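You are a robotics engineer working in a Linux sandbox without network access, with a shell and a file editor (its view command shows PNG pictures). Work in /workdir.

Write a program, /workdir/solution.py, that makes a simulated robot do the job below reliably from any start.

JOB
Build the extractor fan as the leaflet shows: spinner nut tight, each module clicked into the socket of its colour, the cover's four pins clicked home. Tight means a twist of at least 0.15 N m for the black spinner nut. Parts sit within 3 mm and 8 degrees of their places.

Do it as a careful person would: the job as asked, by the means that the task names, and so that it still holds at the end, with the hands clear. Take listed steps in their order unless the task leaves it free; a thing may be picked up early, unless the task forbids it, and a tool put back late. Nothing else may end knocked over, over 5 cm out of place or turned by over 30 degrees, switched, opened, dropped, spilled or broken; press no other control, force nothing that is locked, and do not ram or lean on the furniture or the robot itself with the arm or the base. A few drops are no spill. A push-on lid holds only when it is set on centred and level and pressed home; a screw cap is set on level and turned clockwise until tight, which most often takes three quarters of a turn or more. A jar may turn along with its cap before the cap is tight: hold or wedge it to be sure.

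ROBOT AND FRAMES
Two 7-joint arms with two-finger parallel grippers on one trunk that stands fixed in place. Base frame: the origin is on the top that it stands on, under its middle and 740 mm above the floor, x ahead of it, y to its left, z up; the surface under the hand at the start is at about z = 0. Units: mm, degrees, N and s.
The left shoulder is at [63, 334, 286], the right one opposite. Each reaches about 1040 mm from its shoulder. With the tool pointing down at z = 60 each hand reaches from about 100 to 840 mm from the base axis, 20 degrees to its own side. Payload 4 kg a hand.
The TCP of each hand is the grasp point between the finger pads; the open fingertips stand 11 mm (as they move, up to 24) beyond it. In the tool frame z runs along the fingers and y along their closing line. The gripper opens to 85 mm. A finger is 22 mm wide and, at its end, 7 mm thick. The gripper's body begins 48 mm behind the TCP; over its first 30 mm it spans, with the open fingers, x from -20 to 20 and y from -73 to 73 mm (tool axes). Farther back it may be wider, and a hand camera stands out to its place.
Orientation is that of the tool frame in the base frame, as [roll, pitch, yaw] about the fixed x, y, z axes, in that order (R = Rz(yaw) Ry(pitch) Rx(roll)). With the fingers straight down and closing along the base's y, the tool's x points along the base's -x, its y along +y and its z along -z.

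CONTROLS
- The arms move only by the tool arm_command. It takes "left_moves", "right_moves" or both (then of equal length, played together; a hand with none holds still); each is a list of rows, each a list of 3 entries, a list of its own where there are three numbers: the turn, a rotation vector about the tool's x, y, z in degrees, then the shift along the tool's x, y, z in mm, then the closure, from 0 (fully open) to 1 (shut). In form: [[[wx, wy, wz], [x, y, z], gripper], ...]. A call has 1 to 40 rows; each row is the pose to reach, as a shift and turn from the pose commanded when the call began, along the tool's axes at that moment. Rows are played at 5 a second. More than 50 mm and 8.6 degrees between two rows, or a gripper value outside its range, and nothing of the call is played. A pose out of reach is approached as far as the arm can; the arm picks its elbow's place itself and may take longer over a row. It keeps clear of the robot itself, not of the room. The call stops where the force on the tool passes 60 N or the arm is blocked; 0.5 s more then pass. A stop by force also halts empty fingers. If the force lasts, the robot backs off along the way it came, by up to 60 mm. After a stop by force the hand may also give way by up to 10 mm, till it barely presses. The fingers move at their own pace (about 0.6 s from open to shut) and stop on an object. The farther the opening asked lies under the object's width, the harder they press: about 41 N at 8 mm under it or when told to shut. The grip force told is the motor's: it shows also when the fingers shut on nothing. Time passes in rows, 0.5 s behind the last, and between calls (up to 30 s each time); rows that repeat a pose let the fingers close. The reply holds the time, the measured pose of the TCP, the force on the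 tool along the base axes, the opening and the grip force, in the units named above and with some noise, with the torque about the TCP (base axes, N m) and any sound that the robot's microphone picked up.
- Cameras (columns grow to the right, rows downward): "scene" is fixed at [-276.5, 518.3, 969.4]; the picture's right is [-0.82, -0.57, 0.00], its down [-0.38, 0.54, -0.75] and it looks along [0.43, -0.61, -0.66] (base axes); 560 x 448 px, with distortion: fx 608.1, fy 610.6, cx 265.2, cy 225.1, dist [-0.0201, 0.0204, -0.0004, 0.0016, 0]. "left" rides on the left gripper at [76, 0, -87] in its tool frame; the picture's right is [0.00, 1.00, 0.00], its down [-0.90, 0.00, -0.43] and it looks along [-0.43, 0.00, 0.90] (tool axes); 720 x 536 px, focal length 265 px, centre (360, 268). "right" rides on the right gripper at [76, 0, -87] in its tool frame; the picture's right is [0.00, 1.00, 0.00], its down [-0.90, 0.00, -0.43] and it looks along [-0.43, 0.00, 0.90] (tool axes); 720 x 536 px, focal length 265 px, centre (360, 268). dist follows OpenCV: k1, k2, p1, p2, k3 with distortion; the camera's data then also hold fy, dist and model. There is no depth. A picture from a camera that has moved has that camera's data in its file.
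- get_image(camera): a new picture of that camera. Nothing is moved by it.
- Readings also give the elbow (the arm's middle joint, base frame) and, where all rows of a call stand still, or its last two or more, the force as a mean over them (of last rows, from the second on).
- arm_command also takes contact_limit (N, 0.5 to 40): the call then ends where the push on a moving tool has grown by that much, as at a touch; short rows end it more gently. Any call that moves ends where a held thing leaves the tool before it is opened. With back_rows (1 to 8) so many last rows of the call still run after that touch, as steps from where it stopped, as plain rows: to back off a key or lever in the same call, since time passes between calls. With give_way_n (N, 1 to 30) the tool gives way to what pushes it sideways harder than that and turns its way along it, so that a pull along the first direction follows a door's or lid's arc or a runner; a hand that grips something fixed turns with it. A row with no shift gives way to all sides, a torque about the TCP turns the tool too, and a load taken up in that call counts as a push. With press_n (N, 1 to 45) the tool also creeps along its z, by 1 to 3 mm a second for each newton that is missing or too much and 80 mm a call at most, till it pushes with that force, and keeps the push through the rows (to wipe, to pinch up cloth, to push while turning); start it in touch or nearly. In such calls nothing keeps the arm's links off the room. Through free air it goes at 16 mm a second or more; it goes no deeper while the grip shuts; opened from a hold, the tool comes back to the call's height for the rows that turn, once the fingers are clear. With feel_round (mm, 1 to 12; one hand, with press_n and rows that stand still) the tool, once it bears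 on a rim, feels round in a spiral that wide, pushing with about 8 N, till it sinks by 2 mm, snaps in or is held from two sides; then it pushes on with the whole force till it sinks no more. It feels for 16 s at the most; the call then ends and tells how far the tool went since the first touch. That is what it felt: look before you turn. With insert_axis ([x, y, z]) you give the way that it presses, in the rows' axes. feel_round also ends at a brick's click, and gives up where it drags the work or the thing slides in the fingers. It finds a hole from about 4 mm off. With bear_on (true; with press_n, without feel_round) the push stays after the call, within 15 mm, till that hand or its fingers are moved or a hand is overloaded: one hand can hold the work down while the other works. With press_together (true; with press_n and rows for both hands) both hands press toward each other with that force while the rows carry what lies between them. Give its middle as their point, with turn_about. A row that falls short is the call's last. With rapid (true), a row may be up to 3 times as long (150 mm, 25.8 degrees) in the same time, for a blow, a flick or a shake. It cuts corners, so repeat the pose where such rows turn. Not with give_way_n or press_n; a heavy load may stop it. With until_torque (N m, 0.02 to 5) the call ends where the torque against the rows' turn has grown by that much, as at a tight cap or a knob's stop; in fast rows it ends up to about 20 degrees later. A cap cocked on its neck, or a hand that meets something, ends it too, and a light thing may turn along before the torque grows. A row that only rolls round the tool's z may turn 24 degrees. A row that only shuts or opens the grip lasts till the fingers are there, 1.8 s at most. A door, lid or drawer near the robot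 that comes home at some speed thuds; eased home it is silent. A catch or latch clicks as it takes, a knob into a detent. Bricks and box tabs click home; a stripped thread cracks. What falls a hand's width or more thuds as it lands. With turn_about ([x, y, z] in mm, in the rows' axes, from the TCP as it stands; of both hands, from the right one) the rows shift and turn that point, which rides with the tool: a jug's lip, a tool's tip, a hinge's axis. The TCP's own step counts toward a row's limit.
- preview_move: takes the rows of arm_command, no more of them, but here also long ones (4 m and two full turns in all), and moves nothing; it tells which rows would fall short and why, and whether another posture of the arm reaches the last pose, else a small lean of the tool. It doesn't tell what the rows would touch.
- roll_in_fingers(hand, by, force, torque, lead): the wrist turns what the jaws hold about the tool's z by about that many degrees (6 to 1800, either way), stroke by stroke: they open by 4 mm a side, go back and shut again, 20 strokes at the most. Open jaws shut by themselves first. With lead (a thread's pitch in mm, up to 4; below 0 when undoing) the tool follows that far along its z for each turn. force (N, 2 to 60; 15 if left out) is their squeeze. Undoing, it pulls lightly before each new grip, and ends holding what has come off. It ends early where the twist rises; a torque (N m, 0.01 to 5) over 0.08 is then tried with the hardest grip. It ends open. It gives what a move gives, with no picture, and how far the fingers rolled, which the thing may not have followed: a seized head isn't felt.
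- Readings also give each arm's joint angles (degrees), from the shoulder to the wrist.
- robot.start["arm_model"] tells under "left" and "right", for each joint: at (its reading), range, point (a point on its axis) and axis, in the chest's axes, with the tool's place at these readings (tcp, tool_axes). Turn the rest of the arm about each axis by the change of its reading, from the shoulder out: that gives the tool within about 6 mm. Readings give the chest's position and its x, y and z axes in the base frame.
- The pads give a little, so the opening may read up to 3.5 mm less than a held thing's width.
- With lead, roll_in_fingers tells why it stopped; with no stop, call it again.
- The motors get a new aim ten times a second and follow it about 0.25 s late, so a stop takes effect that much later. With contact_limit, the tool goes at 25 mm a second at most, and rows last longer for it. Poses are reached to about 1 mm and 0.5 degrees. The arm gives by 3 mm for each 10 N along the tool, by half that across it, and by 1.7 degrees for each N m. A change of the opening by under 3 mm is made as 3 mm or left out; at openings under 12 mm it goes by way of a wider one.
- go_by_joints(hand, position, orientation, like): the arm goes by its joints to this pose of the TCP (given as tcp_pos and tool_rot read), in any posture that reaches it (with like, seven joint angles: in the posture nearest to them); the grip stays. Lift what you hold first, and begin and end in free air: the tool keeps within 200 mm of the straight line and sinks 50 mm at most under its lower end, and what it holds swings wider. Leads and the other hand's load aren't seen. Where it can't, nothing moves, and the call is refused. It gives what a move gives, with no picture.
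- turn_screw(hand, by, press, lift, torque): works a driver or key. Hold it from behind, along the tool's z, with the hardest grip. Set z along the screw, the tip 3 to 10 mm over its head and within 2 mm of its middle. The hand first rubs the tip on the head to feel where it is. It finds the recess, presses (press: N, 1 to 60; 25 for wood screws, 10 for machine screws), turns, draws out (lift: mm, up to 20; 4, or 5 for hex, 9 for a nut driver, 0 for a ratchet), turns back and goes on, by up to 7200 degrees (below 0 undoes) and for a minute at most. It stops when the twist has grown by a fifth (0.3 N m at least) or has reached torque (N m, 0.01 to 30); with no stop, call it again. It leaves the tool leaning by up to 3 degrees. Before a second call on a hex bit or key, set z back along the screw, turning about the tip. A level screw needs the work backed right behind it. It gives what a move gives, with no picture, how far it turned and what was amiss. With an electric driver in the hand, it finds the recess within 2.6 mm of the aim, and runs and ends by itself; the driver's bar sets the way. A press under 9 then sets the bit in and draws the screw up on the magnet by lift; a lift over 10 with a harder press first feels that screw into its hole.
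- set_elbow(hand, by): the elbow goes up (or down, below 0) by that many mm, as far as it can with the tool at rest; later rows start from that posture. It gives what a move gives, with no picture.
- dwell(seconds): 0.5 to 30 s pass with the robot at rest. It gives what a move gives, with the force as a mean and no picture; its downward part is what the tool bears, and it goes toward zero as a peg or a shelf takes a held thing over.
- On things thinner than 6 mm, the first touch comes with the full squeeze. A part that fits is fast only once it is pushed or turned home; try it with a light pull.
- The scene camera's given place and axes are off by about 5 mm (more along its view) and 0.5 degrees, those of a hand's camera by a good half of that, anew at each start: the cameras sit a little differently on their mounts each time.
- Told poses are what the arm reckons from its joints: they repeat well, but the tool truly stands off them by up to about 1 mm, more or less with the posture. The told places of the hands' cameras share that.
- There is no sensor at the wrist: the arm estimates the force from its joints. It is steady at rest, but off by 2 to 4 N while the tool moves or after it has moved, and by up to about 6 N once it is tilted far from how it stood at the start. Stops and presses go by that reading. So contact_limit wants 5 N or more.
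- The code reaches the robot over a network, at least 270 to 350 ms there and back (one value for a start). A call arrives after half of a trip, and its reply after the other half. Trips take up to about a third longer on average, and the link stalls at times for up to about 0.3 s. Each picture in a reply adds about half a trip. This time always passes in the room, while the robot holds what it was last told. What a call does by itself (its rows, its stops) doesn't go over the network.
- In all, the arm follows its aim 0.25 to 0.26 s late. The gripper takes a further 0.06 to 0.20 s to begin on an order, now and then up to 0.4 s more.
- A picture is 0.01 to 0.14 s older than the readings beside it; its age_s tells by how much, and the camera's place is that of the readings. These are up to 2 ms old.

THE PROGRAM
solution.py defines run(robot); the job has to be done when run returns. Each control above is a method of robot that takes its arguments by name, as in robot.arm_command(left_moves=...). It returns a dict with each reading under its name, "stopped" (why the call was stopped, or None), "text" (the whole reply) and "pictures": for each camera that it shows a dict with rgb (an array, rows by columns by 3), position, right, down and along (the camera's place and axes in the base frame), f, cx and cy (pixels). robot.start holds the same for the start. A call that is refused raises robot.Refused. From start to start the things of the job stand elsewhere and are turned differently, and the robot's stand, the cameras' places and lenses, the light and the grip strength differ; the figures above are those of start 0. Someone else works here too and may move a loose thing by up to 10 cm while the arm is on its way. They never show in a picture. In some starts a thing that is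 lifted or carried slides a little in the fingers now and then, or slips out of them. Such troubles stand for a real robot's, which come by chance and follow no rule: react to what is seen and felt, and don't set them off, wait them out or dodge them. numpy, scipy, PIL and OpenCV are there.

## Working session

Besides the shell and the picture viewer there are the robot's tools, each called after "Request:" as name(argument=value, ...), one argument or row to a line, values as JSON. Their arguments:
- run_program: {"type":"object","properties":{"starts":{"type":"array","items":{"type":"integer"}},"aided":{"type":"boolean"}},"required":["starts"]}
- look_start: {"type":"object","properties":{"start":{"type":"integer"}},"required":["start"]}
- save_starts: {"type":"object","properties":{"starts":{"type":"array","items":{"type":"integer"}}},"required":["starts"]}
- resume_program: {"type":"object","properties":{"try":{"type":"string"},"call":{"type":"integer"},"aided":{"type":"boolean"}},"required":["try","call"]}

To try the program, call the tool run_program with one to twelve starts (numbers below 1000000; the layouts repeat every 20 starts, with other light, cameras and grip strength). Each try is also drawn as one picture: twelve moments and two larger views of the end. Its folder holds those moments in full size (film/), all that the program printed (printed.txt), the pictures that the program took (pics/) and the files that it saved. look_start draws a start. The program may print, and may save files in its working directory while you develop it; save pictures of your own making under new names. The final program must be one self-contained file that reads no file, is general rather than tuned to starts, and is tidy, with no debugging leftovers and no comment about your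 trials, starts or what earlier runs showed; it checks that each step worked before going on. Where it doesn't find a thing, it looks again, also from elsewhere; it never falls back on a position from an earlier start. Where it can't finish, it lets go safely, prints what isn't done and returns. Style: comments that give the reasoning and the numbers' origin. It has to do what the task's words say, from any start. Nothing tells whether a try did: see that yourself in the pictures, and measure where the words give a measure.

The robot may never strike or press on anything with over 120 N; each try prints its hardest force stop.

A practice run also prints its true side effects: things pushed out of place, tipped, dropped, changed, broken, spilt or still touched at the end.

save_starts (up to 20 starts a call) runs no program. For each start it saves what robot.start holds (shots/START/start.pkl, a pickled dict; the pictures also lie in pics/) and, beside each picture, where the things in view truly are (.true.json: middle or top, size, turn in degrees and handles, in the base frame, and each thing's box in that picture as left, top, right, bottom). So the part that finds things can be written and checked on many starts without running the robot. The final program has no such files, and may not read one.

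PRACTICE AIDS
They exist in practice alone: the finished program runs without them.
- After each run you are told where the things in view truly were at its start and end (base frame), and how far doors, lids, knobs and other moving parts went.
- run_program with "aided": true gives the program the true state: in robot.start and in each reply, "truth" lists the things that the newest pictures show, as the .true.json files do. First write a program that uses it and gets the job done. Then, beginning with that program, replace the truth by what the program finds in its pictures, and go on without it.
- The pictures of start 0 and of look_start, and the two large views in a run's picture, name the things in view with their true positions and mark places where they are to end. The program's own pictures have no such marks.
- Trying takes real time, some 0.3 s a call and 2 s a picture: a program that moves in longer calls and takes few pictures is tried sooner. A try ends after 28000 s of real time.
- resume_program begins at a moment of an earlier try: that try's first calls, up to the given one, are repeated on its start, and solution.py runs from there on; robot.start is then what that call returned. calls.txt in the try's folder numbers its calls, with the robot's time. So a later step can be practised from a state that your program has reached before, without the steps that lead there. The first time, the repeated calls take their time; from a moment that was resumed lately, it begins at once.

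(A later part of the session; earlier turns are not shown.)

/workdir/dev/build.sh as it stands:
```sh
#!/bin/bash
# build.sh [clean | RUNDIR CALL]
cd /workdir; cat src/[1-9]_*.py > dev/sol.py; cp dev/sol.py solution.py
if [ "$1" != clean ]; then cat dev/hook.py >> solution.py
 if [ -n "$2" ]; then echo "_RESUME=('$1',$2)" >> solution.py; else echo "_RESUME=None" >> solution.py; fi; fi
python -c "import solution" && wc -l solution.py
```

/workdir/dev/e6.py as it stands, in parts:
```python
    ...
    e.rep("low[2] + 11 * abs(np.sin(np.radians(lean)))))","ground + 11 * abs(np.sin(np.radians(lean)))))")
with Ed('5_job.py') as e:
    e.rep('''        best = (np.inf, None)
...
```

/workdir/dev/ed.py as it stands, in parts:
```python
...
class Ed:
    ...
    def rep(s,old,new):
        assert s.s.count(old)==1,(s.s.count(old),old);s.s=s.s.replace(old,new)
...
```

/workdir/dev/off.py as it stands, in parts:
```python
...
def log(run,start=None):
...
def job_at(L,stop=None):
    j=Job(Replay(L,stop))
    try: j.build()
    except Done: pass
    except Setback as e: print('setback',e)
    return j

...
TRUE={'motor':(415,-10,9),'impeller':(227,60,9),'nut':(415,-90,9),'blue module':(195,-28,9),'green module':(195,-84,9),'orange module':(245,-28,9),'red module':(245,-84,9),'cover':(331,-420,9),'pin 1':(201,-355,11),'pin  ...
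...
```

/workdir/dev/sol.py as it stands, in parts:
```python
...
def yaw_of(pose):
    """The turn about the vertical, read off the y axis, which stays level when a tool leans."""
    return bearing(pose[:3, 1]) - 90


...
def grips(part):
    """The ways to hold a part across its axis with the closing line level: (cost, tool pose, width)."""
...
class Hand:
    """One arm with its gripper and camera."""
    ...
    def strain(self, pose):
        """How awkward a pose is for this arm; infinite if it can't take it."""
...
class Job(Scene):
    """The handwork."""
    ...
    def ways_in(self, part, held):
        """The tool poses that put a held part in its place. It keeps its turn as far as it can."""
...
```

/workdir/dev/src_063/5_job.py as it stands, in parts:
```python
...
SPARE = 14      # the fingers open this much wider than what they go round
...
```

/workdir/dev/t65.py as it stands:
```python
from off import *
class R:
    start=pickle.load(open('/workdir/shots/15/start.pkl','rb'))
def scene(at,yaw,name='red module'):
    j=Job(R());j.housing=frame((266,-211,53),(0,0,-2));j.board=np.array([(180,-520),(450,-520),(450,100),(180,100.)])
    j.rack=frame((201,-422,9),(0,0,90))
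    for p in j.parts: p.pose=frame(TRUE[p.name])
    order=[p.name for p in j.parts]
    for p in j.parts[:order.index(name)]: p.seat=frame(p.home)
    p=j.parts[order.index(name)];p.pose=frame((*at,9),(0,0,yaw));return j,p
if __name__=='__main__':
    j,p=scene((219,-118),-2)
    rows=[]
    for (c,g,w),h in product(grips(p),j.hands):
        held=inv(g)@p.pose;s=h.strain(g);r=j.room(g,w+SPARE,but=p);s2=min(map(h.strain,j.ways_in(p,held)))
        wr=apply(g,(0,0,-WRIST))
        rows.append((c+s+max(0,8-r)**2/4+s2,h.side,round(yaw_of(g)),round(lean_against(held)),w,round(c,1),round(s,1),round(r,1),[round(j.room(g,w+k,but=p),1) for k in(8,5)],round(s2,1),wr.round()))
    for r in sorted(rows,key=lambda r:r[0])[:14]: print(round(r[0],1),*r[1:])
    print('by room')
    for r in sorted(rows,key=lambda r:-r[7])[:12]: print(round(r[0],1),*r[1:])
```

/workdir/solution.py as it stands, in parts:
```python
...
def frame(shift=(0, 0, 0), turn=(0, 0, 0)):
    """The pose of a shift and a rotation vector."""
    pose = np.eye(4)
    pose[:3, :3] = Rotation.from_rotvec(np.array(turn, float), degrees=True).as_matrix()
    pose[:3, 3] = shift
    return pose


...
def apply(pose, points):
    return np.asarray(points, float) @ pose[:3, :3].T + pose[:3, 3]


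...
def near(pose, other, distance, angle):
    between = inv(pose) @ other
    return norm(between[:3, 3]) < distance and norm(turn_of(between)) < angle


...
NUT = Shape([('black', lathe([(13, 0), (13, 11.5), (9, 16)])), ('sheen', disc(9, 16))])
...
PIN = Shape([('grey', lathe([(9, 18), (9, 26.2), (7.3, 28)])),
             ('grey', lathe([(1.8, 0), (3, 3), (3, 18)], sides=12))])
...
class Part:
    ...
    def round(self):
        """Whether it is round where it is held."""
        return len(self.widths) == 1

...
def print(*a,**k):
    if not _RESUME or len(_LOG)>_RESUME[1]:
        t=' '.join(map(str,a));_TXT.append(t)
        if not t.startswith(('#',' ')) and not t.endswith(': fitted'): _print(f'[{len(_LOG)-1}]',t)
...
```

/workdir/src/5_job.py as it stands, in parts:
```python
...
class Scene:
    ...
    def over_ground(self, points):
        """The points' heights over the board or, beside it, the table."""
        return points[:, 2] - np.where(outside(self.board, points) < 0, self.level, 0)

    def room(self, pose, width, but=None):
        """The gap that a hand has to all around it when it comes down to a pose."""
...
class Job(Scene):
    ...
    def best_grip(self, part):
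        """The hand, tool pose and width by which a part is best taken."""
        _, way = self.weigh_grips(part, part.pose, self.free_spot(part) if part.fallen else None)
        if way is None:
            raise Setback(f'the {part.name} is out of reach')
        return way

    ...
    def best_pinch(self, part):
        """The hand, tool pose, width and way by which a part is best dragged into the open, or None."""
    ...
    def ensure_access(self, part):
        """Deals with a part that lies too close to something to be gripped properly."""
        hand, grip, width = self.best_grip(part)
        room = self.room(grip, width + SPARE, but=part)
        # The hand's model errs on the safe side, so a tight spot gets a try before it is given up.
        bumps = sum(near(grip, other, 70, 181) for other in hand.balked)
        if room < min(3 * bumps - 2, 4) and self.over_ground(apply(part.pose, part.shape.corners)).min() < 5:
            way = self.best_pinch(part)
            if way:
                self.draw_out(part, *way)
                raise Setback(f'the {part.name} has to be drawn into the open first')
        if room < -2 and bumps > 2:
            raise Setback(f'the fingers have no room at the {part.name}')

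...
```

```bash
cd /workdir/dev; cat > e7.py <<'E'
from ed import Ed
with Ed('5_job.py') as e:
    e.rep('''        # The hand's model errs on the safe side, so a tight spot gets a try before it is given up.
        bumps = sum(near(grip, other, 70, 181) for other in hand.balked)
        if room < min(3 * bumps - 2, 4) and self.over_ground(apply(part.pose, part.shape.corners)).min() < 5:
''','''        on_ground = self.over_ground(apply(part.pose, part.shape.corners)).min() < 5
        in_rack = part.shape is PIN and not part.fallen
        # The hand's model errs on the safe side, so a tight spot gets a try before it is given up.
        bumps = sum(near(grip, other, 70, 181) for other in hand.balked)
        if room < min(3 * bumps - 2, 4) and on_ground and not in_rack:
''')
E
python e7.py; cd ..; dev/build.sh clean; cd dev; cat > t76.py <<'E'
from t65 import *
for name in TRUE:
    j,p=scene(TRUE[name][:2],0,name);p.pose=frame(TRUE[name])
    h,g,w=j.best_grip(p);print(name,h.side,round(j.room(g,w+SPARE,but=p),1),j.ensure_access(p),end='; ')
print()
j,p=scene((219,-118),-2);h,g,w=j.best_grip(p);print('515',round(j.room(g,w+SPARE,but=p),1),j.best_pinch(p) is not None)
# replay of a logged nominal run: same calls?
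L=log(62,703);import sol
_g=sol.grips
def g2(part):
    for c,P,w in _g(part):
        if (part.shape is NUT or 'module' in part.name) and not part.fallen and abs((inv(P)@part.pose)[0,3])>5: c-=9
        yield c,P,w
sol.grips=g2
j=job_at(L);print([p.name for p in j.parts if p.seat is None])
E
python t76.py; cd ..; awk 'length>110' solution.py; grep -nE "pickle|truth|open\(|imread|_run\b|start [0-9]" solution.py; diff -r dev/src_063 src
```

```text
1636 solution.py
motor left 31.6 None; impeller left 43.3 None; nut left 14.5 None; blue module left 25.7 None; green module left 10.7 None; orange module left 11.0 None; red module left 11.0 None; cover right 50.7 None; pin 1 left 2.5 None; pin 2 left 2.5 None; pin 3 right 3.0 None; pin 4 right 2.5 None; 
515 4.7 True
motor: fitted
impeller: fitted
nut: fitted
red module: fitted
green module: fitted
orange module: fitted
blue module: fitted
cover: fitted
pin 1: fitted
pin 2: the left hand did not arrive: it fell short
DIVERGED at 290 get_image arm_command
['pin 2', 'pin 3', 'pin 4']
diff -r dev/src_063/2_kit.py src/2_kit.py
21d20
<     pieces += [('plain', box(124, 26, -PLATE_HEIGHT, -3) + (0, y, 0)) for y in (-67, 67)]
40a40
> BLOCKS = Shape([('plain', box(124, 26, -PLATE_HEIGHT, -3) + (0, y, 0)) for y in (-67, 67)])
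diff -r dev/src_063/4_hand.py src/4_hand.py
10a11
> SPARE = 14                          # the fingers open this much wider than what they go round
62a64,78
> 
> 
> def pinches(part, ground):
>     """Makeshift holds from any side, good only for dragging: (cost, tool pose, width, way to drag)."""
>     for yaw, lean, shift in product(range(0, 360, 15), (-32, -25, -18, 18, 25, 32), (0, 3, 6, 9)):
>         side = frame(turn=(0, 0, yaw))
>         corners = apply(inv(side) @ part.pose, part.shape.corners)
>         low, high, away = corners.min(0), corners.max(0), -np.sign(lean) * side[:3, 0]
>         width = high[1] - low[1]
>         # The fingers' lower corners stand on the ground, and the hand leans toward the open side.
>         tips = apply(side, (*(low + high)[:2] / 2, ground + 11 * abs(np.sin(np.radians(lean)))))
>         pose = tool_pose(tips + shift * away, yaw, lean) @ frame((0, 0, -tip_length(width + SPARE)))
>         across, _, along = apply(inv(pose) @ side, (low + high) / 2)
>         if width + SPARE < 85:      # its middle should lie well within the pads
>             yield abs(across) / 2 + 3 * max(0, along + 4 - tip_length(width)), pose, width, away
diff -r dev/src_063/5_job.py src/5_job.py
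5d4
< SPARE = 14      # the fingers open this much wider than what they go round
7a7
> DRAG = 45       # so far out of a corner, a part has room for the fingers on every side
31a32
>         self.blocks_yaw = 0                 # the housing turns a little on its blocks as it is worked on
37c38,39
<         things = [(HOUSING, self.housing), (RACK, self.rack)]
---
>         things = [(HOUSING, self.housing), (BLOCKS, frame(self.housing[:3, 3], (0, 0, self.blocks_yaw))),
>                   (RACK, self.rack)]
182a185
>         self.blocks_yaw = yaw_of(self.housing)
395a399,412
>     def best_pinch(self, part):
>         """The hand, tool pose, width and way by which a part is best dragged into the open, or None."""
>         middle = apply(part.pose, [part.middle])
>         ground, best = (middle[:, 2] - self.over_ground(middle)).item(), (np.inf, None)
>         for (cost, pinch, width, away), hand in product(pinches(part, ground), self.hands):
>             path = [frame(distance * away) @ pinch for distance in (0, DRAG / 2, DRAG)]
>             cost += max(map(hand.strain, path))
>             if cost < best[0]:
>                 rooms = [self.room(pose, width + SPARE, but=part) for pose in path]
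>                 cost += max(0, 6 - min(rooms)) ** 2 + max(0, 30 - rooms[-1]) / 3
>                 if min(rooms) > -1 and cost < best[0]:
>                     best = (cost, (hand, pinch, width, away))
>         return best[1]
> 
397a415,446
>     def draw_out(self, part, hand, pinch, width, away):
>         """Pinches a part however it lies and drags it along the ground."""
>         hand.closure, part.upset = 1 - (width + SPARE) / 85, True
>         self.travel(hand, raised(pinch, 35), wary=True)
>         hand.lower(36, TOUCH, pace=4)
>         if hand.pose[2, 3] > pinch[2, 3] + 4:
>             hand.balked.append(pinch)
>             return
>         hand.play([raised(hand.aim, 1)])    # the fingertips come forward as they shut
>         hand.open_to(0)
>         if hand.width > 3:
>             hand.play([frame(distance * away + (0, 0, 1)) @ hand.aim for distance in range(5, DRAG + 1, 5)],
>                       contact_limit=15)
>             part.pose = frame(DRAG * away) @ part.pose
>         hand.open_to(width + SPARE)
> 
>     def ensure_access(self, part):
>         """Deals with a part that lies too close to something to be gripped properly."""
>         hand, grip, width = self.best_grip(part)
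>         room = self.room(grip, width + SPARE, but=part)
>         on_ground = self.over_ground(apply(part.pose, part.shape.corners)).min() < 5
>         in_rack = part.shape is PIN and not part.fallen
>         # The hand's model errs on the safe side, so a tight spot gets a try before it is given up.
>         bumps = sum(near(grip, other, 70, 181) for other in hand.balked)
>         if room < min(3 * bumps - 2, 4) and on_ground and not in_rack:
>             way = self.best_pinch(part)
>             if way:
>                 self.draw_out(part, *way)
>                 raise Setback(f'the {part.name} has to be drawn into the open first')
>         if room < -2 and bumps > 2:
>             raise Setback(f'the fingers have no room at the {part.name}')
> 
654a704
>         self.ensure_access(part)
```

```bash
cd /workdir/dev; grep -E "^#28[3-9] " ../runs/062_start703/log.txt | sed 's/ q\[[^]]*\]//' | cut -c1-110; cat > t77.py <<'E'
from t65 import *
import sol
L=log(62,703)
_g=sol.grips
def g2(part):
    for c,P,w in _g(part):
        if (part.shape is NUT or 'module' in part.name) and not part.fallen and abs((inv(P)@part.pose)[0,3])>5: c-=9
        yield c,P,w
sol.grips=g2
_m=Hand.move
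def mv(self,*g,**k):
    if self.robot.n>282: print(self.robot.n+1,self.side,g[-1][:3,3].round(1),round(yaw_of(g[-1])))
    return _m(self,*g,**k)
Hand.move=mv
_w=Job.weigh_grips
def wg(self,part,pose,spot):
    r=_w(self,part,pose,spot)
    if self.hands[0].robot.n>278:
        rows=[]
        for (c,g,w),h in product(sol.grips(part),self.hands):
            if h.strain(g)<np.inf: rows.append((round(c+h.strain(g)+max(0,8-self.room(g,w+SPARE,but=part))**2/4+min(map(h.strain,self.ways_in(part,inv(g)@pose))),2),h.side,round(yaw_of(g))))
        print('   ',[(float(a),b,c) for a,b,c in sorted(rows)[:3]])
    return r
Job.weigh_grips=wg
j=job_at(L)
E
python t77.py | tail -14
```

```text
#284 732.0 l move<press<fit_part [330.7, -211.6, 141.5] y87 w0.0 F[0.3, -2.1, 1.3]  
#285 735.7 l lower<push<<genexpr> [330.6, -211.7, 132.6] y87 w0.0 F[-0.1, -1.3, 1.8] 22 stopped in row 14 (lef
#286 739.5 l lower<push<<genexpr> [330.6, -211.8, 127.6] y87 w0.0 F[-0.7, -0.2, 2.4] 31 heard: snap stopped in
#287 741.2 l move<rise<press [330.5, -211.8, 152.2] y87 w0.0 F[1.4, -0.5, -0.2]  
#288 744.0 l move<travel<make_way [390.7, -65.7, 279.3] y130 w0.0 F[1.5, -1.3, -0.5]  
#289 747.0 r move<travel<look_at [188.5, -475.0, 170.3] y131 w48.0 F[-1.5, 0.5, -1.1]  
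red module: fitted
green module: fitted
orange module: fitted
blue module: fitted
cover: fitted
284 left [ 330.6 -212.1  141.8] 87
287 left [ 330.6 -211.8  152.6] 87
pin 1: fitted
    [(12.88, 'left', 61), (13.47, 'left', 76), (14.15, 'left', 46)]
288 left [ 221.1 -295.6  155.6] 72
pin 2: the left hand did not arrive: it fell short
289 left [ 251.6 -171.6  193.7] -249
290 left [ 294.5 -187.8  308.1] -246
DIVERGED at 290 get_image arm_command
```

```bash
cd /workdir; dev/build.sh clean; cp solution.py dev/final_070.py; cp -r src dev/src_070; tail -3 solution.py
```

```text
1636 solution.py

def run(robot):
    Job(robot).build()
```

Request:
run_program(
  starts=[915,916,917,918,919,920,921,922,923,924,925,926],
)

```text
start 915: the program ran to its end; ended at 882 s after 374 calls; force stops 0; side effects: none; picture: runs/070_start915/film.png
truly, at the start (base frame, mm): fan motor middle [415.0, -10.0, 42.0], turned -90.0 degrees; fan impeller middle [227.0, 60.0, 21.0], turned -90.0 degrees; louvred fan cover middle [331.0, -420.0, 38.0], turned -90.0 degrees; black spinner nut middle [415.0, -90.0, 17.0], turned -90.0 degrees; blue timer module middle [195.0, -28.0, 22.0], turned -90.0 degrees; green humidity module middle [195.0, -84.0, 22.0], turned -90.0 degrees; orange terminal module middle [245.0, -28.0, 22.0], turned -90.0 degrees; red fuse module middle [245.0, -84.0, 22.0], turned -90.0 degrees; grey push pin middle [201.0, -355.0, 25.0], turned -90.0 degrees; grey push pin middle [201.0, -400.0, 25.0], turned -90.0 degrees; grey push pin middle [201.0, -445.0, 25.0], turned -90.0 degrees; grey push pin middle [201.0, -490.0, 25.0], turned -90.0 degrees; extractor fan leaflet middle [588.0, -223.0, 133.0], turned -93.0 degrees;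 yellow t-shirt middle [454.0, -662.0, 39.0], its own corners (two of the hem, then the upper outer ends) [[448.0, -743.0, 6.0], [431.0, -666.0, 5.0], [553.0, -647.0, 5.0], [380.0, -722.0, 7.0]], the middle of its top edge [508.0, -570.0, 6.0], 17% lying open; fan housing middle [265.0, -210.0, 49.0], turned -90.0 degrees; shallow washing basket middle [464.0, -671.0, 43.0], turned -91.0 degrees
truly, at the end (base frame, mm): fan impeller middle [268.0, -212.0, 57.0], turned -96.0 degrees; louvred fan cover middle [268.0, -211.0, 79.0], turned -94.0 degrees; black spinner nut middle [268.0, -212.0, 77.0], turned -124.0 degrees; blue timer module middle [330.0, -160.0, 66.0], turned -93.0 degrees; orange terminal module middle [214.0, -151.0, 66.0], turned -95.0 degrees; grey push pin middle [334.0, -216.0, 90.0], turned -31.0 degrees; grey push pin middle [273.0, -146.0, 90.0], turned -31.0 degrees; grey push pin middle [203.0, -207.0, 90.0], turned -7.0 degrees; grey push pin middle [264.0, -277.0, 90.0], turned -49.0 degrees; yellow t-shirt middle [454.0, -662.0, 39.0], its own corners (two of the hem, then the upper outer ends) [[448.0, -743.0, 6.0], [431.0, -666.0, 5.0], [553.0, -647.0, 5.0], [380.0, -722.0, 7.0]], the middle of its top edge [508.0, -570.0, 6.0], 17% lying open; folded green t-shirt middle [456.0, 265.0, 40.0], turned -89.0 degrees; shallow washing basket middle [464.0, -671.0, 43.0], turned -91.0 degrees; folded blue t-shirt middle [454.0, 257.0, 19.0], turned -91.0 degrees; linen board middle [455.0, 258.0, 5.0], turned -90.0 degrees
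motor: fitted
impeller: fitted
nut: fitted
red module: fitted
green module: fitted
orange module: fitted
blue module: fitted
cover: fitted
pin 1: fitted
pin 2: fitted
pin 3: fitted
pin 4: fitted
The fan is built.

start 916: the program ran to its end; ended at 869 s after 365 calls; force stops 0; side effects: none; picture: runs/070_start916/film.png
truly, at the start (base frame, mm): fan motor middle [415.0, -10.0, 42.0], turned -90.0 degrees; fan impeller middle [227.0, 60.0, 21.0], turned -90.0 degrees; louvred fan cover middle [331.0, -420.0, 38.0], turned -90.0 degrees; black spinner nut middle [415.0, -90.0, 17.0], turned -90.0 degrees; blue timer module middle [195.0, -28.0, 22.0], turned -90.0 degrees; green humidity module middle [195.0, -84.0, 22.0], turned -90.0 degrees; orange terminal module middle [245.0, -28.0, 22.0], turned -90.0 degrees; red fuse module middle [245.0, -84.0, 22.0], turned -90.0 degrees; grey push pin middle [201.0, -355.0, 25.0], turned -90.0 degrees; grey push pin middle [201.0, -400.0, 25.0], turned -90.0 degrees; grey push pin middle [201.0, -445.0, 25.0], turned -90.0 degrees; grey push pin middle [201.0, -490.0, 25.0], turned -90.0 degrees; yellow t-shirt middle [426.0, -658.0, 39.0], its own corners (two of the hem, then the upper outer ends) [[421.0, -739.0, 6.0], [403.0, -663.0, 5.0], [524.0, -642.0, 5.0], [353.0, -719.0, 7.0]], the middle of its top edge [479.0, -566.0, 6.0], 17% lying open; shallow washing basket middle [436.0, -667.0, 43.0], turned -90.0 degrees; extractor fan leaflet middle [585.0, -107.0, 133.0], turned -90.0 degrees; fan housing middle [265.0, -210.0, 49.0], turned -90.0 degrees
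truly, at the end (base frame, mm): fan impeller middle [267.0, -212.0, 57.0], turned -91.0 degrees; louvred fan cover middle [267.0, -211.0, 79.0], turned -93.0 degrees; black spinner nut middle [267.0, -212.0, 77.0], turned -128.0 degrees; green humidity module middle [323.0, -270.0, 66.0], turned -93.0 degrees; orange terminal module middle [212.0, -153.0, 66.0], turned -93.0 degrees; grey push pin middle [333.0, -214.0, 90.0], turned -33.0 degrees; grey push pin middle [202.0, -208.0, 90.0], turned -47.0 degrees; grey push pin middle [270.0, -145.0, 90.0], turned -11.0 degrees; grey push pin middle [265.0, -277.0, 90.0], turned -43.0 degrees; yellow t-shirt middle [426.0, -658.0, 39.0], its own corners (two of the hem, then the upper outer ends) [[421.0, -739.0, 6.0], [403.0, -663.0, 5.0], [524.0, -642.0, 5.0], [353.0, -719.0, 7.0]], the middle of its top edge [479.0, -566.0, 6.0], 17% lying open; folded green t-shirt middle [456.0, 265.0, 40.0], turned -89.0 degrees; shallow washing basket middle [436.0, -667.0, 43.0], turned -90.0 degrees; folded blue t-shirt middle [454.0, 257.0, 19.0], turned -91.0 degrees; linen board middle [455.0, 258.0, 5.0], turned -90.0 degrees; extractor fan leaflet middle [585.0, -107.0, 133.0], turned -90.0 degrees
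motor: fitted
impeller: fitted
nut: fitted
red module: fitted
green module: fitted
orange module: fitted
blue module: fitted
cover: fitted
pin 1: fitted
pin 2: fitted
pin 3: fitted
pin 4: fitted
The fan is built.

start 917: the program ran to its end; ended at 1064 s after 428 calls; force stops 0; side effects: none; picture: runs/070_start917/film.png
truly, at the start (base frame, mm): fan motor middle [415.0, -10.0, 42.0], turned -90.0 degrees; fan impeller middle [227.0, 60.0, 21.0], turned -90.0 degrees; louvred fan cover middle [331.0, -420.0, 38.0], turned -90.0 degrees; black spinner nut middle [415.0, -90.0, 17.0], turned -90.0 degrees; blue timer module middle [195.0, -28.0, 22.0], turned -90.0 degrees; green humidity module middle [195.0, -84.0, 22.0], turned -90.0 degrees; orange terminal module middle [245.0, -28.0, 22.0], turned -90.0 degrees; red fuse module middle [245.0, -84.0, 22.0], turned -90.0 degrees; grey push pin middle [201.0, -355.0, 25.0], turned -90.0 degrees; grey push pin middle [201.0, -400.0, 25.0], turned -90.0 degrees; grey push pin middle [201.0, -445.0, 25.0], turned -90.0 degrees; grey push pin middle [201.0, -490.0, 25.0], turned -90.0 degrees; extractor fan leaflet middle [593.0, -203.0, 133.0], turned -91.0 degrees; yellow t-shirt middle [412.0, -657.0, 39.0], its own corners (two of the hem, then the upper outer ends) [[405.0, -737.0, 6.0], [390.0, -661.0, 5.0], [511.0, -643.0, 5.0], [337.0, -715.0, 7.0]], the middle of its top edge [468.0, -566.0, 6.0], 17% lying open; shallow washing basket middle [422.0, -666.0, 43.0], turned -92.0 degrees; fan housing middle [265.0, -210.0, 49.0], turned -90.0 degrees
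truly, at the end (base frame, mm): fan impeller middle [265.0, -212.0, 57.0], turned -91.0 degrees; louvred fan cover middle [266.0, -211.0, 79.0], turned -92.0 degrees; black spinner nut middle [265.0, -212.0, 77.0], turned 100.0 degrees; green humidity module middle [322.0, -269.0, 66.0], turned -92.0 degrees; orange terminal module middle [210.0, -153.0, 66.0], turned -92.0 degrees; grey push pin middle [332.0, -214.0, 90.0], turned -32.0 degrees; grey push pin middle [268.0, -145.0, 90.0], turned -32.0 degrees; grey push pin middle [200.0, -209.0, 90.0], turned -6.0 degrees; grey push pin middle [263.0, -277.0, 90.0], turned -50.0 degrees; yellow t-shirt middle [412.0, -657.0, 39.0], its own corners (two of the hem, then the upper outer ends) [[405.0, -737.0, 6.0], [390.0, -661.0, 5.0], [511.0, -643.0, 5.0], [337.0, -715.0, 7.0]], the middle of its top edge [468.0, -566.0, 6.0], 17% lying open; folded green t-shirt middle [456.0, 265.0, 40.0], turned -89.0 degrees; shallow washing basket middle [422.0, -666.0, 43.0], turned -92.0 degrees; folded blue t-shirt middle [454.0, 257.0, 19.0], turned -91.0 degrees; linen board middle [455.0, 258.0, 5.0], turned -90.0 degrees
motor: fitted
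impeller: fitted
nut: the nut slipped out of the fingers
nut: the nut has to be turned over first
nut: fitted
red module: fitted
green module: fitted
orange module: fitted
blue module: fitted
cover: fitted
pin 1: fitted
pin 2: fitted
pin 3: fitted
pin 4: fitted
The fan is built.

start 918: the program ran to its end; ended at 875 s after 372 calls; force stops 0; side effects: none; picture: runs/070_start918/film.png
truly, at the start (base frame, mm): fan motor middle [415.0, -10.0, 42.0], turned -90.0 degrees; fan impeller middle [227.0, 60.0, 21.0], turned -90.0 degrees; louvred fan cover middle [331.0, -420.0, 38.0], turned -90.0 degrees; black spinner nut middle [415.0, -90.0, 17.0], turned -90.0 degrees; blue timer module middle [195.0, -28.0, 22.0], turned -90.0 degrees; green humidity module middle [195.0, -84.0, 22.0], turned -90.0 degrees; orange terminal module middle [245.0, -28.0, 22.0], turned -90.0 degrees; red fuse module middle [245.0, -84.0, 22.0], turned -90.0 degrees; grey push pin middle [201.0, -355.0, 25.0], turned -90.0 degrees; grey push pin middle [201.0, -400.0, 25.0], turned -90.0 degrees; grey push pin middle [201.0, -445.0, 25.0], turned -90.0 degrees; grey push pin middle [201.0, -490.0, 25.0], turned -90.0 degrees; extractor fan leaflet middle [598.0, -167.0, 133.0], turned -88.0 degrees; yellow t-shirt middle [406.0, -655.0, 39.0], its own corners (two of the hem, then the upper outer ends) [[403.0, -736.0, 6.0], [383.0, -661.0, 5.0], [503.0, -636.0, 5.0], [334.0, -718.0, 7.0]], the middle of its top edge [456.0, -562.0, 6.0], 17% lying open; fan housing middle [265.0, -210.0, 49.0], turned -90.0 degrees; shallow washing basket middle [416.0, -664.0, 43.0], turned -89.0 degrees
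truly, at the end (base frame, mm): fan impeller middle [266.0, -211.0, 57.0], turned -93.0 degrees; louvred fan cover middle [265.0, -210.0, 79.0], turned -91.0 degrees; black spinner nut middle [266.0, -211.0, 77.0], turned -119.0 degrees; green humidity module middle [323.0, -268.0, 66.0], turned -91.0 degrees; grey push pin middle [332.0, -212.0, 90.0], turned -32.0 degrees; grey push pin middle [264.0, -276.0, 90.0], turned -45.0 degrees; grey push pin middle [267.0, -144.0, 90.0], turned -13.0 degrees; grey push pin middle [200.0, -209.0, 90.0], turned -14.0 degrees; yellow t-shirt middle [406.0, -655.0, 39.0], its own corners (two of the hem, then the upper outer ends) [[403.0, -736.0, 6.0], [383.0, -661.0, 5.0], [503.0, -636.0, 5.0], [334.0, -718.0, 7.0]], the middle of its top edge [456.0, -562.0, 6.0], 17% lying open; folded green t-shirt middle [456.0, 265.0, 40.0], turned -89.0 degrees; shallow washing basket middle [416.0, -664.0, 43.0], turned -89.0 degrees; folded blue t-shirt middle [454.0, 257.0, 19.0], turned -91.0 degrees; linen board middle [455.0, 258.0, 5.0], turned -90.0 degrees
motor: fitted
impeller: fitted
nut: fitted
red module: fitted
green module: fitted
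orange module: fitted
blue module: fitted
cover: fitted
pin 1: fitted
pin 2: fitted
pin 3: fitted
pin 4: fitted
The fan is built.

start 919: the program ran to its end; ended at 873 s after 366 calls; force stops 0; side effects: none; picture: runs/070_start919/film.png
truly, at the start (base frame, mm): fan motor middle [415.0, -10.0, 42.0], turned -90.0 degrees; fan impeller middle [227.0, 60.0, 21.0], turned -90.0 degrees; louvred fan cover middle [331.0, -420.0, 38.0], turned -90.0 degrees; black spinner nut middle [415.0, -90.0, 17.0], turned -90.0 degrees; blue timer module middle [195.0, -28.0, 22.0], turned -90.0 degrees; green humidity module middle [195.0, -84.0, 22.0], turned -90.0 degrees; orange terminal module middle [245.0, -28.0, 22.0], turned -90.0 degrees; red fuse module middle [245.0, -84.0, 22.0], turned -90.0 degrees; grey push pin middle [201.0, -355.0, 25.0], turned -90.0 degrees; grey push pin middle [201.0, -400.0, 25.0], turned -90.0 degrees; grey push pin middle [201.0, -445.0, 25.0], turned -90.0 degrees; grey push pin middle [201.0, -490.0, 25.0], turned -90.0 degrees; yellow t-shirt middle [411.0, -657.0, 39.0], its own corners (two of the hem, then the upper outer ends) [[408.0, -738.0, 6.0], [388.0, -662.0, 5.0], [508.0, -638.0, 5.0], [339.0, -719.0, 7.0]], the middle of its top edge [461.0, -563.0, 6.0], 17% lying open; shallow washing basket middle [421.0, -665.0, 43.0], turned -89.0 degrees; extractor fan leaflet middle [594.0, -166.0, 133.0], turned -89.0 degrees; fan housing middle [265.0, -210.0, 49.0], turned -90.0 degrees
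truly, at the end (base frame, mm): fan impeller middle [266.0, -211.0, 57.0], turned -91.0 degrees; louvred fan cover middle [267.0, -212.0, 79.0], turned -91.0 degrees; black spinner nut middle [266.0, -211.0, 77.0], turned -122.0 degrees; green humidity module middle [323.0, -269.0, 66.0], turned -91.0 degrees; grey push pin middle [333.0, -213.0, 90.0], turned -33.0 degrees; grey push pin middle [201.0, -210.0, 90.0], turned -44.0 degrees; grey push pin middle [268.0, -145.0, 90.0], turned -13.0 degrees; grey push pin middle [265.0, -277.0, 90.0], turned -44.0 degrees; yellow t-shirt middle [411.0, -657.0, 39.0], its own corners (two of the hem, then the upper outer ends) [[408.0, -738.0, 6.0], [388.0, -662.0, 5.0], [508.0, -638.0, 5.0], [339.0, -719.0, 7.0]], the middle of its top edge [461.0, -563.0, 6.0], 17% lying open; folded green t-shirt middle [456.0, 265.0, 40.0], turned -89.0 degrees; shallow washing basket middle [421.0, -665.0, 43.0], turned -89.0 degrees; folded blue t-shirt middle [454.0, 257.0, 19.0], turned -91.0 degrees; linen board middle [455.0, 258.0, 5.0], turned -90.0 degrees
motor: fitted
impeller: fitted
nut: fitted
red module: fitted
green module: fitted
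orange module: fitted
blue module: fitted
cover: fitted
pin 1: fitted
pin 2: fitted
pin 3: fitted
pin 4: fitted
The fan is built.

start 920: the program ran to its end; ended at 922 s after 384 calls; force stops 0; side effects: none; picture: runs/070_start920/film.png
truly, at the start (base frame, mm): fan motor middle [415.0, -10.0, 42.0], turned -90.0 degrees; fan impeller middle [227.0, 60.0, 21.0], turned -90.0 degrees; louvred fan cover middle [331.0, -420.0, 38.0], turned -90.0 degrees; black spinner nut middle [415.0, -90.0, 17.0], turned -90.0 degrees; blue timer module middle [195.0, -28.0, 22.0], turned -90.0 degrees; green humidity module middle [195.0, -84.0, 22.0], turned -90.0 degrees; orange terminal module middle [245.0, -28.0, 22.0], turned -90.0 degrees; red fuse module middle [245.0, -84.0, 22.0], turned -90.0 degrees; grey push pin middle [201.0, -355.0, 25.0], turned -90.0 degrees; grey push pin middle [201.0, -400.0, 25.0], turned -90.0 degrees; grey push pin middle [201.0, -445.0, 25.0], turned -90.0 degrees; grey push pin middle [201.0, -490.0, 25.0], turned -90.0 degrees; extractor fan leaflet middle [579.0, -182.0, 133.0], turned -92.0 degrees; fan housing middle [265.0, -210.0, 49.0], turned -90.0 degrees; brown work board middle [315.0, -210.0, 25.0], turned -90.0 degrees; yellow t-shirt middle [445.0, -669.0, 39.0], its own corners (two of the hem, then the upper outer ends) [[440.0, -750.0, 6.0], [422.0, -674.0, 5.0], [543.0, -653.0, 5.0], [372.0, -730.0, 7.0]], the middle of its top edge [498.0, -577.0, 6.0], 17% lying open
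truly, at the end (base frame, mm): fan impeller middle [266.0, -212.0, 57.0], turned -92.0 degrees; louvred fan cover middle [266.0, -211.0, 79.0], turned -93.0 degrees; black spinner nut middle [266.0, -212.0, 77.0], turned -123.0 degrees; green humidity module middle [321.0, -270.0, 66.0], turned -92.0 degrees; grey push pin middle [200.0, -208.0, 90.0], turned -46.0 degrees; grey push pin middle [332.0, -215.0, 90.0], turned -31.0 degrees; grey push pin middle [270.0, -145.0, 90.0], turned -3.0 degrees; grey push pin middle [262.0, -277.0, 90.0], turned -50.0 degrees; yellow t-shirt middle [445.0, -669.0, 39.0], its own corners (two of the hem, then the upper outer ends) [[440.0, -750.0, 6.0], [422.0, -674.0, 5.0], [543.0, -653.0, 5.0], [372.0, -730.0, 7.0]], the middle of its top edge [498.0, -577.0, 6.0], 17% lying open; folded green t-shirt middle [456.0, 265.0, 40.0], turned -89.0 degrees; shallow washing basket middle [455.0, -678.0, 43.0], turned -90.0 degrees; folded blue t-shirt middle [454.0, 257.0, 19.0], turned -91.0 degrees; linen board middle [455.0, 258.0, 5.0], turned -90.0 degrees
motor: fitted
impeller: fitted
nut: fitted
red module: fitted
green module: fitted
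orange module: fitted
blue module: the blue module is no longer where it was seen
blue module: fitted
cover: fitted
pin 1: fitted
pin 2: fitted
pin 3: fitted
pin 4: fitted
The fan is built.

start 921: the program ran to its end; ended at 894 s after 360 calls; force stops 0; side effects: none; picture: runs/070_start921/film.png
truly, at the start (base frame, mm): fan motor middle [415.0, -10.0, 42.0], turned -90.0 degrees; fan impeller middle [227.0, 60.0, 21.0], turned -90.0 degrees; louvred fan cover middle [331.0, -420.0, 38.0], turned -90.0 degrees; black spinner nut middle [415.0, -90.0, 17.0], turned -90.0 degrees; blue timer module middle [195.0, -28.0, 22.0], turned -90.0 degrees; green humidity module middle [195.0, -84.0, 22.0], turned -90.0 degrees; orange terminal module middle [245.0, -28.0, 22.0], turned -90.0 degrees; red fuse module middle [245.0, -84.0, 22.0], turned -90.0 degrees; grey push pin middle [201.0, -355.0, 25.0], turned -90.0 degrees; grey push pin middle [201.0, -400.0, 25.0], turned -90.0 degrees; grey push pin middle [201.0, -445.0, 25.0], turned -90.0 degrees; grey push pin middle [201.0, -490.0, 25.0], turned -90.0 degrees; yellow t-shirt middle [450.0, -667.0, 39.0], its own corners (two of the hem, then the upper outer ends) [[444.0, -748.0, 6.0], [427.0, -672.0, 5.0], [549.0, -653.0, 5.0], [376.0, -727.0, 7.0]], the middle of its top edge [504.0, -576.0, 6.0], 17% lying open; extractor fan leaflet middle [578.0, -234.0, 133.0], turned -89.0 degrees; shallow washing basket middle [460.0, -676.0, 43.0], turned -91.0 degrees; folded green t-shirt middle [456.0, 265.0, 40.0], turned -89.0 degrees
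truly, at the end (base frame, mm): fan motor middle [267.0, -212.0, 46.0], turned -94.0 degrees; fan impeller middle [266.0, -212.0, 57.0], turned -93.0 degrees; louvred fan cover middle [267.0, -211.0, 79.0], turned -94.0 degrees; black spinner nut middle [267.0, -212.0, 77.0], turned -133.0 degrees; green humidity module middle [320.0, -271.0, 66.0], turned -94.0 degrees; grey push pin middle [332.0, -216.0, 90.0], turned -36.0 degrees; grey push pin middle [271.0, -145.0, 90.0], turned -35.0 degrees; grey push pin middle [262.0, -277.0, 90.0], turned -32.0 degrees; grey push pin middle [201.0, -206.0, 90.0], turned -18.0 degrees; yellow t-shirt middle [450.0, -667.0, 39.0], its own corners (two of the hem, then the upper outer ends) [[444.0, -748.0, 6.0], [427.0, -672.0, 5.0], [549.0, -653.0, 5.0], [376.0, -727.0, 7.0]], the middle of its top edge [504.0, -576.0, 6.0], 17% lying open; folded green t-shirt middle [456.0, 265.0, 40.0], turned -89.0 degrees; shallow washing basket middle [460.0, -676.0, 43.0], turned -91.0 degrees; folded blue t-shirt middle [454.0, 257.0, 19.0], turned -91.0 degrees; linen board middle [455.0, 258.0, 5.0], turned -90.0 degrees
motor: fitted
impeller: fitted
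nut: fitted
red module: fitted
green module: fitted
orange module: fitted
blue module: fitted
cover: fitted
pin 1: fitted
pin 2: fitted
pin 3: fitted
pin 4: fitted
The fan is built.

start 922: the program ran to its end; ended at 913 s after 387 calls; force stops 0; side effects: none; picture: runs/070_start922/film.png
truly, at the start (base frame, mm): fan motor middle [415.0, -10.0, 42.0], turned -90.0 degrees; fan impeller middle [227.0, 60.0, 21.0], turned -90.0 degrees; louvred fan cover middle [331.0, -420.0, 38.0], turned -90.0 degrees; black spinner nut middle [415.0, -90.0, 17.0], turned -90.0 degrees; blue timer module middle [195.0, -28.0, 22.0], turned -90.0 degrees; green humidity module middle [195.0, -84.0, 22.0], turned -90.0 degrees; orange terminal module middle [245.0, -28.0, 22.0], turned -90.0 degrees; red fuse module middle [245.0, -84.0, 22.0], turned -90.0 degrees; grey push pin middle [201.0, -355.0, 25.0], turned -90.0 degrees; grey push pin middle [201.0, -400.0, 25.0], turned -90.0 degrees; grey push pin middle [201.0, -445.0, 25.0], turned -90.0 degrees; grey push pin middle [201.0, -490.0, 25.0], turned -90.0 degrees; yellow t-shirt middle [492.0, -659.0, 39.0], its own corners (two of the hem, then the upper outer ends) [[489.0, -740.0, 6.0], [469.0, -664.0, 5.0], [590.0, -640.0, 5.0], [420.0, -721.0, 7.0]], the middle of its top edge [542.0, -565.0, 6.0], 17% lying open; shallow washing basket middle [502.0, -667.0, 43.0], turned -89.0 degrees; extractor fan leaflet middle [574.0, -193.0, 133.0], turned -89.0 degrees; fan housing middle [265.0, -210.0, 49.0], turned -90.0 degrees
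truly, at the end (base frame, mm): fan impeller middle [266.0, -211.0, 57.0], turned -94.0 degrees; louvred fan cover middle [265.0, -211.0, 79.0], turned -95.0 degrees; black spinner nut middle [266.0, -212.0, 77.0], turned -122.0 degrees; green humidity module middle [318.0, -273.0, 66.0], turned -94.0 degrees; orange terminal module middle [213.0, -151.0, 66.0], turned -95.0 degrees; grey push pin middle [331.0, -217.0, 90.0], turned -36.0 degrees; grey push pin middle [271.0, -146.0, 90.0], turned -34.0 degrees; grey push pin middle [259.0, -277.0, 90.0], turned -40.0 degrees; grey push pin middle [200.0, -206.0, 90.0], turned -20.0 degrees; folded green t-shirt middle [456.0, 265.0, 40.0], turned -89.0 degrees; yellow t-shirt middle [492.0, -659.0, 39.0], its own corners (two of the hem, then the upper outer ends) [[489.0, -740.0, 6.0], [469.0, -664.0, 5.0], [590.0, -640.0, 5.0], [420.0, -721.0, 7.0]], the middle of its top edge [542.0, -565.0, 6.0], 17% lying open; folded blue t-shirt middle [454.0, 257.0, 19.0], turned -91.0 degrees; shallow washing basket middle [502.0, -667.0, 43.0], turned -89.0 degrees; linen board middle [455.0, 258.0, 5.0], turned -90.0 degrees
motor: the motor is no longer where it was seen
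motor: fitted
impeller: fitted
nut: fitted
red module: fitted
green module: fitted
orange module: fitted
blue module: fitted
cover: fitted
pin 1: fitted
pin 2: fitted
pin 3: fitted
pin 4: fitted
The fan is built.

start 923: the program ran to its end; ended at 883 s after 379 calls; force stops 0; side effects: none; picture: runs/070_start923/film.png
truly, at the start (base frame, mm): fan motor middle [415.0, -10.0, 42.0], turned -90.0 degrees; fan impeller middle [227.0, 60.0, 21.0], turned -90.0 degrees; louvred fan cover middle [331.0, -420.0, 38.0], turned -90.0 degrees; black spinner nut middle [415.0, -90.0, 17.0], turned -90.0 degrees; blue timer module middle [195.0, -28.0, 22.0], turned -90.0 degrees; green humidity module middle [195.0, -84.0, 22.0], turned -90.0 degrees; orange terminal module middle [245.0, -28.0, 22.0], turned -90.0 degrees; red fuse module middle [245.0, -84.0, 22.0], turned -90.0 degrees; grey push pin middle [201.0, -355.0, 25.0], turned -90.0 degrees; grey push pin middle [201.0, -400.0, 25.0], turned -90.0 degrees; grey push pin middle [201.0, -445.0, 25.0], turned -90.0 degrees; grey push pin middle [201.0, -490.0, 25.0], turned -90.0 degrees; yellow t-shirt middle [414.0, -656.0, 39.0], its own corners (two of the hem, then the upper outer ends) [[410.0, -737.0, 6.0], [391.0, -661.0, 5.0], [512.0, -639.0, 5.0], [341.0, -717.0, 7.0]], the middle of its top edge [466.0, -563.0, 6.0], 17% lying open; shallow washing basket middle [424.0, -665.0, 43.0], turned -90.0 degrees; extractor fan leaflet middle [579.0, -131.0, 133.0], turned -88.0 degrees; brown work board middle [315.0, -210.0, 25.0], turned -90.0 degrees
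truly, at the end (base frame, mm): fan impeller middle [268.0, -212.0, 57.0], turned -95.0 degrees; louvred fan cover middle [268.0, -212.0, 79.0], turned -97.0 degrees; black spinner nut middle [268.0, -212.0, 77.0], turned -123.0 degrees; green humidity module middle [320.0, -274.0, 66.0], turned -96.0 degrees; grey push pin middle [261.0, -278.0, 90.0], turned -37.0 degrees; grey push pin middle [334.0, -219.0, 90.0], turned -37.0 degrees; grey push pin middle [275.0, -146.0, 90.0], turned -9.0 degrees; grey push pin middle [203.0, -205.0, 90.0], turned -23.0 degrees; yellow t-shirt middle [414.0, -656.0, 39.0], its own corners (two of the hem, then the upper outer ends) [[410.0, -737.0, 6.0], [391.0, -661.0, 5.0], [512.0, -639.0, 5.0], [341.0, -717.0, 7.0]], the middle of its top edge [466.0, -563.0, 6.0], 17% lying open; folded green t-shirt middle [456.0, 265.0, 40.0], turned -89.0 degrees; shallow washing basket middle [424.0, -665.0, 43.0], turned -90.0 degrees; folded blue t-shirt middle [454.0, 257.0, 19.0], turned -91.0 degrees; linen board middle [455.0, 258.0, 5.0], turned -90.0 degrees; extractor fan leaflet middle [579.0, -131.0, 133.0], turned -88.0 degrees
motor: fitted
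impeller: fitted
nut: fitted
red module: fitted
green module: fitted
orange module: fitted
blue module: fitted
cover: fitted
pin 1: fitted
pin 2: fitted
pin 3: fitted
pin 4: fitted
The fan is built.

start 924: the program ran to its end; ended at 868 s after 375 calls; force stops 0; side effects: none; picture: runs/070_start924/film.png
truly, at the start (base frame, mm): fan motor middle [415.0, -10.0, 42.0], turned -90.0 degrees; fan impeller middle [227.0, 60.0, 21.0], turned -90.0 degrees; louvred fan cover middle [331.0, -420.0, 38.0], turned -90.0 degrees; black spinner nut middle [415.0, -90.0, 17.0], turned -90.0 degrees; blue timer module middle [195.0, -28.0, 22.0], turned -90.0 degrees; green humidity module middle [195.0, -84.0, 22.0], turned -90.0 degrees; orange terminal module middle [245.0, -28.0, 22.0], turned -90.0 degrees; red fuse module middle [245.0, -84.0, 22.0], turned -90.0 degrees; grey push pin middle [201.0, -355.0, 25.0], turned -90.0 degrees; grey push pin middle [201.0, -400.0, 25.0], turned -90.0 degrees; grey push pin middle [201.0, -445.0, 25.0], turned -90.0 degrees; grey push pin middle [201.0, -490.0, 25.0], turned -90.0 degrees; extractor fan leaflet middle [580.0, -253.0, 133.0], turned -93.0 degrees; yellow t-shirt middle [489.0, -667.0, 39.0], its own corners (two of the hem, then the upper outer ends) [[482.0, -747.0, 6.0], [466.0, -671.0, 5.0], [587.0, -652.0, 5.0], [414.0, -726.0, 7.0]], the middle of its top edge [543.0, -575.0, 6.0], 17% lying open; shallow washing basket middle [498.0, -676.0, 43.0], turned -91.0 degrees; fan housing middle [265.0, -210.0, 49.0], turned -90.0 degrees
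truly, at the end (base frame, mm): fan impeller middle [266.0, -213.0, 57.0], turned -93.0 degrees; louvred fan cover middle [266.0, -211.0, 79.0], turned -94.0 degrees; black spinner nut middle [266.0, -212.0, 77.0], turned -124.0 degrees; blue timer module middle [328.0, -160.0, 66.0], turned -93.0 degrees; orange terminal module middle [213.0, -152.0, 66.0], turned -95.0 degrees; grey push pin middle [271.0, -146.0, 90.0], turned -34.0 degrees; grey push pin middle [201.0, -207.0, 90.0], turned -48.0 degrees; grey push pin middle [332.0, -216.0, 90.0], turned -18.0 degrees; grey push pin middle [262.0, -278.0, 90.0], turned -48.0 degrees; folded green t-shirt middle [456.0, 265.0, 40.0], turned -89.0 degrees; yellow t-shirt middle [489.0, -667.0, 39.0], its own corners (two of the hem, then the upper outer ends) [[482.0, -747.0, 6.0], [466.0, -671.0, 5.0], [587.0, -652.0, 5.0], [414.0, -726.0, 7.0]], the middle of its top edge [543.0, -575.0, 6.0], 17% lying open; folded blue t-shirt middle [454.0, 257.0, 19.0], turned -91.0 degrees; shallow washing basket middle [498.0, -676.0, 43.0], turned -91.0 degrees; linen board middle [455.0, 258.0, 5.0], turned -90.0 degrees
motor: fitted
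impeller: fitted
nut: fitted
red module: fitted
green module: fitted
orange module: fitted
blue module: fitted
cover: fitted
pin 1: fitted
pin 2: fitted
pin 3: fitted
pin 4: fitted
The fan is built.

start 925: the program ran to its end; ended at 877 s after 363 calls; force stops 0; side effects: none; picture: runs/070_start925/film.png
truly, at the start (base frame, mm): fan motor middle [415.0, -10.0, 42.0], turned -90.0 degrees; fan impeller middle [227.0, 60.0, 21.0], turned -90.0 degrees; louvred fan cover middle [331.0, -420.0, 38.0], turned -90.0 degrees; black spinner nut middle [415.0, -90.0, 17.0], turned -90.0 degrees; blue timer module middle [195.0, -28.0, 22.0], turned -90.0 degrees; green humidity module middle [195.0, -84.0, 22.0], turned -90.0 degrees; orange terminal module middle [245.0, -28.0, 22.0], turned -90.0 degrees; red fuse module middle [245.0, -84.0, 22.0], turned -90.0 degrees; grey push pin middle [201.0, -355.0, 25.0], turned -90.0 degrees; grey push pin middle [201.0, -400.0, 25.0], turned -90.0 degrees; grey push pin middle [201.0, -445.0, 25.0], turned -90.0 degrees; grey push pin middle [201.0, -490.0, 25.0], turned -90.0 degrees; yellow t-shirt middle [440.0, -661.0, 39.0], its own corners (two of the hem, then the upper outer ends) [[433.0, -742.0, 6.0], [417.0, -666.0, 5.0], [539.0, -647.0, 5.0], [365.0, -720.0, 7.0]], the middle of its top edge [495.0, -570.0, 6.0], 18% lying open; shallow washing basket middle [450.0, -671.0, 43.0], turned -91.0 degrees; extractor fan leaflet middle [593.0, -246.0, 133.0], turned -88.0 degrees; fan housing middle [265.0, -210.0, 49.0], turned -90.0 degrees
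truly, at the end (base frame, mm): fan impeller middle [267.0, -211.0, 57.0], turned -90.0 degrees; louvred fan cover middle [267.0, -211.0, 79.0], turned -90.0 degrees; black spinner nut middle [267.0, -211.0, 77.0], turned -117.0 degrees; green humidity module middle [325.0, -267.0, 66.0], turned -90.0 degrees; orange terminal module middle [208.0, -155.0, 66.0], turned -90.0 degrees; grey push pin middle [266.0, -145.0, 90.0], turned -30.0 degrees; grey push pin middle [333.0, -211.0, 90.0], turned -29.0 degrees; grey push pin middle [201.0, -211.0, 90.0], turned -11.0 degrees; grey push pin middle [267.0, -277.0, 90.0], turned -43.0 degrees; yellow t-shirt middle [440.0, -661.0, 39.0], its own corners (two of the hem, then the upper outer ends) [[433.0, -742.0, 6.0], [417.0, -666.0, 5.0], [539.0, -647.0, 5.0], [365.0, -720.0, 7.0]], the middle of its top edge [495.0, -570.0, 6.0], 18% lying open; folded green t-shirt middle [456.0, 265.0, 40.0], turned -89.0 degrees; shallow washing basket middle [450.0, -671.0, 43.0], turned -91.0 degrees; folded blue t-shirt middle [454.0, 257.0, 19.0], turned -91.0 degrees; linen board middle [455.0, 258.0, 5.0], turned -90.0 degrees
motor: fitted
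impeller: fitted
nut: fitted
red module: fitted
green module: fitted
orange module: fitted
blue module: fitted
cover: fitted
pin 1: fitted
pin 2: fitted
pin 3: fitted
pin 4: fitted
The fan is built.

start 926: the program ran to its end; ended at 903 s after 370 calls; force stops 0; side effects: none; picture: runs/070_start926/film.png
truly, at the start (base frame, mm): fan motor middle [415.0, -10.0, 42.0], turned -90.0 degrees; fan impeller middle [227.0, 60.0, 21.0], turned -90.0 degrees; louvred fan cover middle [331.0, -420.0, 38.0], turned -90.0 degrees; black spinner nut middle [415.0, -90.0, 17.0], turned -90.0 degrees; blue timer module middle [195.0, -28.0, 22.0], turned -90.0 degrees; green humidity module middle [195.0, -84.0, 22.0], turned -90.0 degrees; orange terminal module middle [245.0, -28.0, 22.0], turned -90.0 degrees; red fuse module middle [245.0, -84.0, 22.0], turned -90.0 degrees; grey push pin middle [201.0, -355.0, 25.0], turned -90.0 degrees; grey push pin middle [201.0, -400.0, 25.0], turned -90.0 degrees; grey push pin middle [201.0, -445.0, 25.0], turned -90.0 degrees; grey push pin middle [201.0, -490.0, 25.0], turned -90.0 degrees; extractor fan leaflet middle [576.0, -230.0, 133.0], turned -92.0 degrees; yellow t-shirt middle [430.0, -662.0, 39.0], its own corners (two of the hem, then the upper outer ends) [[424.0, -743.0, 6.0], [407.0, -667.0, 5.0], [529.0, -648.0, 5.0], [356.0, -721.0, 7.0]], the middle of its top edge [485.0, -571.0, 6.0], 17% lying open; shallow washing basket middle [440.0, -672.0, 43.0], turned -91.0 degrees; folded green t-shirt middle [456.0, 265.0, 40.0], turned -89.0 degrees
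truly, at the end (base frame, mm): fan impeller middle [266.0, -211.0, 57.0], turned -91.0 degrees; louvred fan cover middle [266.0, -211.0, 79.0], turned -92.0 degrees; black spinner nut middle [266.0, -211.0, 77.0], turned -125.0 degrees; green humidity module middle [321.0, -270.0, 66.0], turned -92.0 degrees; orange terminal module middle [210.0, -153.0, 66.0], turned -93.0 degrees; grey push pin middle [332.0, -215.0, 90.0], turned -33.0 degrees; grey push pin middle [269.0, -146.0, 90.0], turned -31.0 degrees; grey push pin middle [263.0, -277.0, 90.0], turned -29.0 degrees; grey push pin middle [200.0, -208.0, 90.0], turned -21.0 degrees; yellow t-shirt middle [430.0, -662.0, 39.0], its own corners (two of the hem, then the upper outer ends) [[424.0, -743.0, 6.0], [407.0, -667.0, 5.0], [529.0, -648.0, 5.0], [356.0, -721.0, 7.0]], the middle of its top edge [485.0, -571.0, 6.0], 17% lying open; folded green t-shirt middle [456.0, 265.0, 40.0], turned -89.0 degrees; shallow washing basket middle [440.0, -672.0, 43.0], turned -91.0 degrees; folded blue t-shirt middle [454.0, 257.0, 19.0], turned -91.0 degrees; linen board middle [455.0, 258.0, 5.0], turned -90.0 degrees
motor: fitted
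impeller: fitted
nut: fitted
red module: fitted
green module: fitted
orange module: fitted
blue module: fitted
cover: fitted
pin 1: fitted
pin 2: fitted
pin 3: fitted
pin 4: fitted
The fan is built.
```

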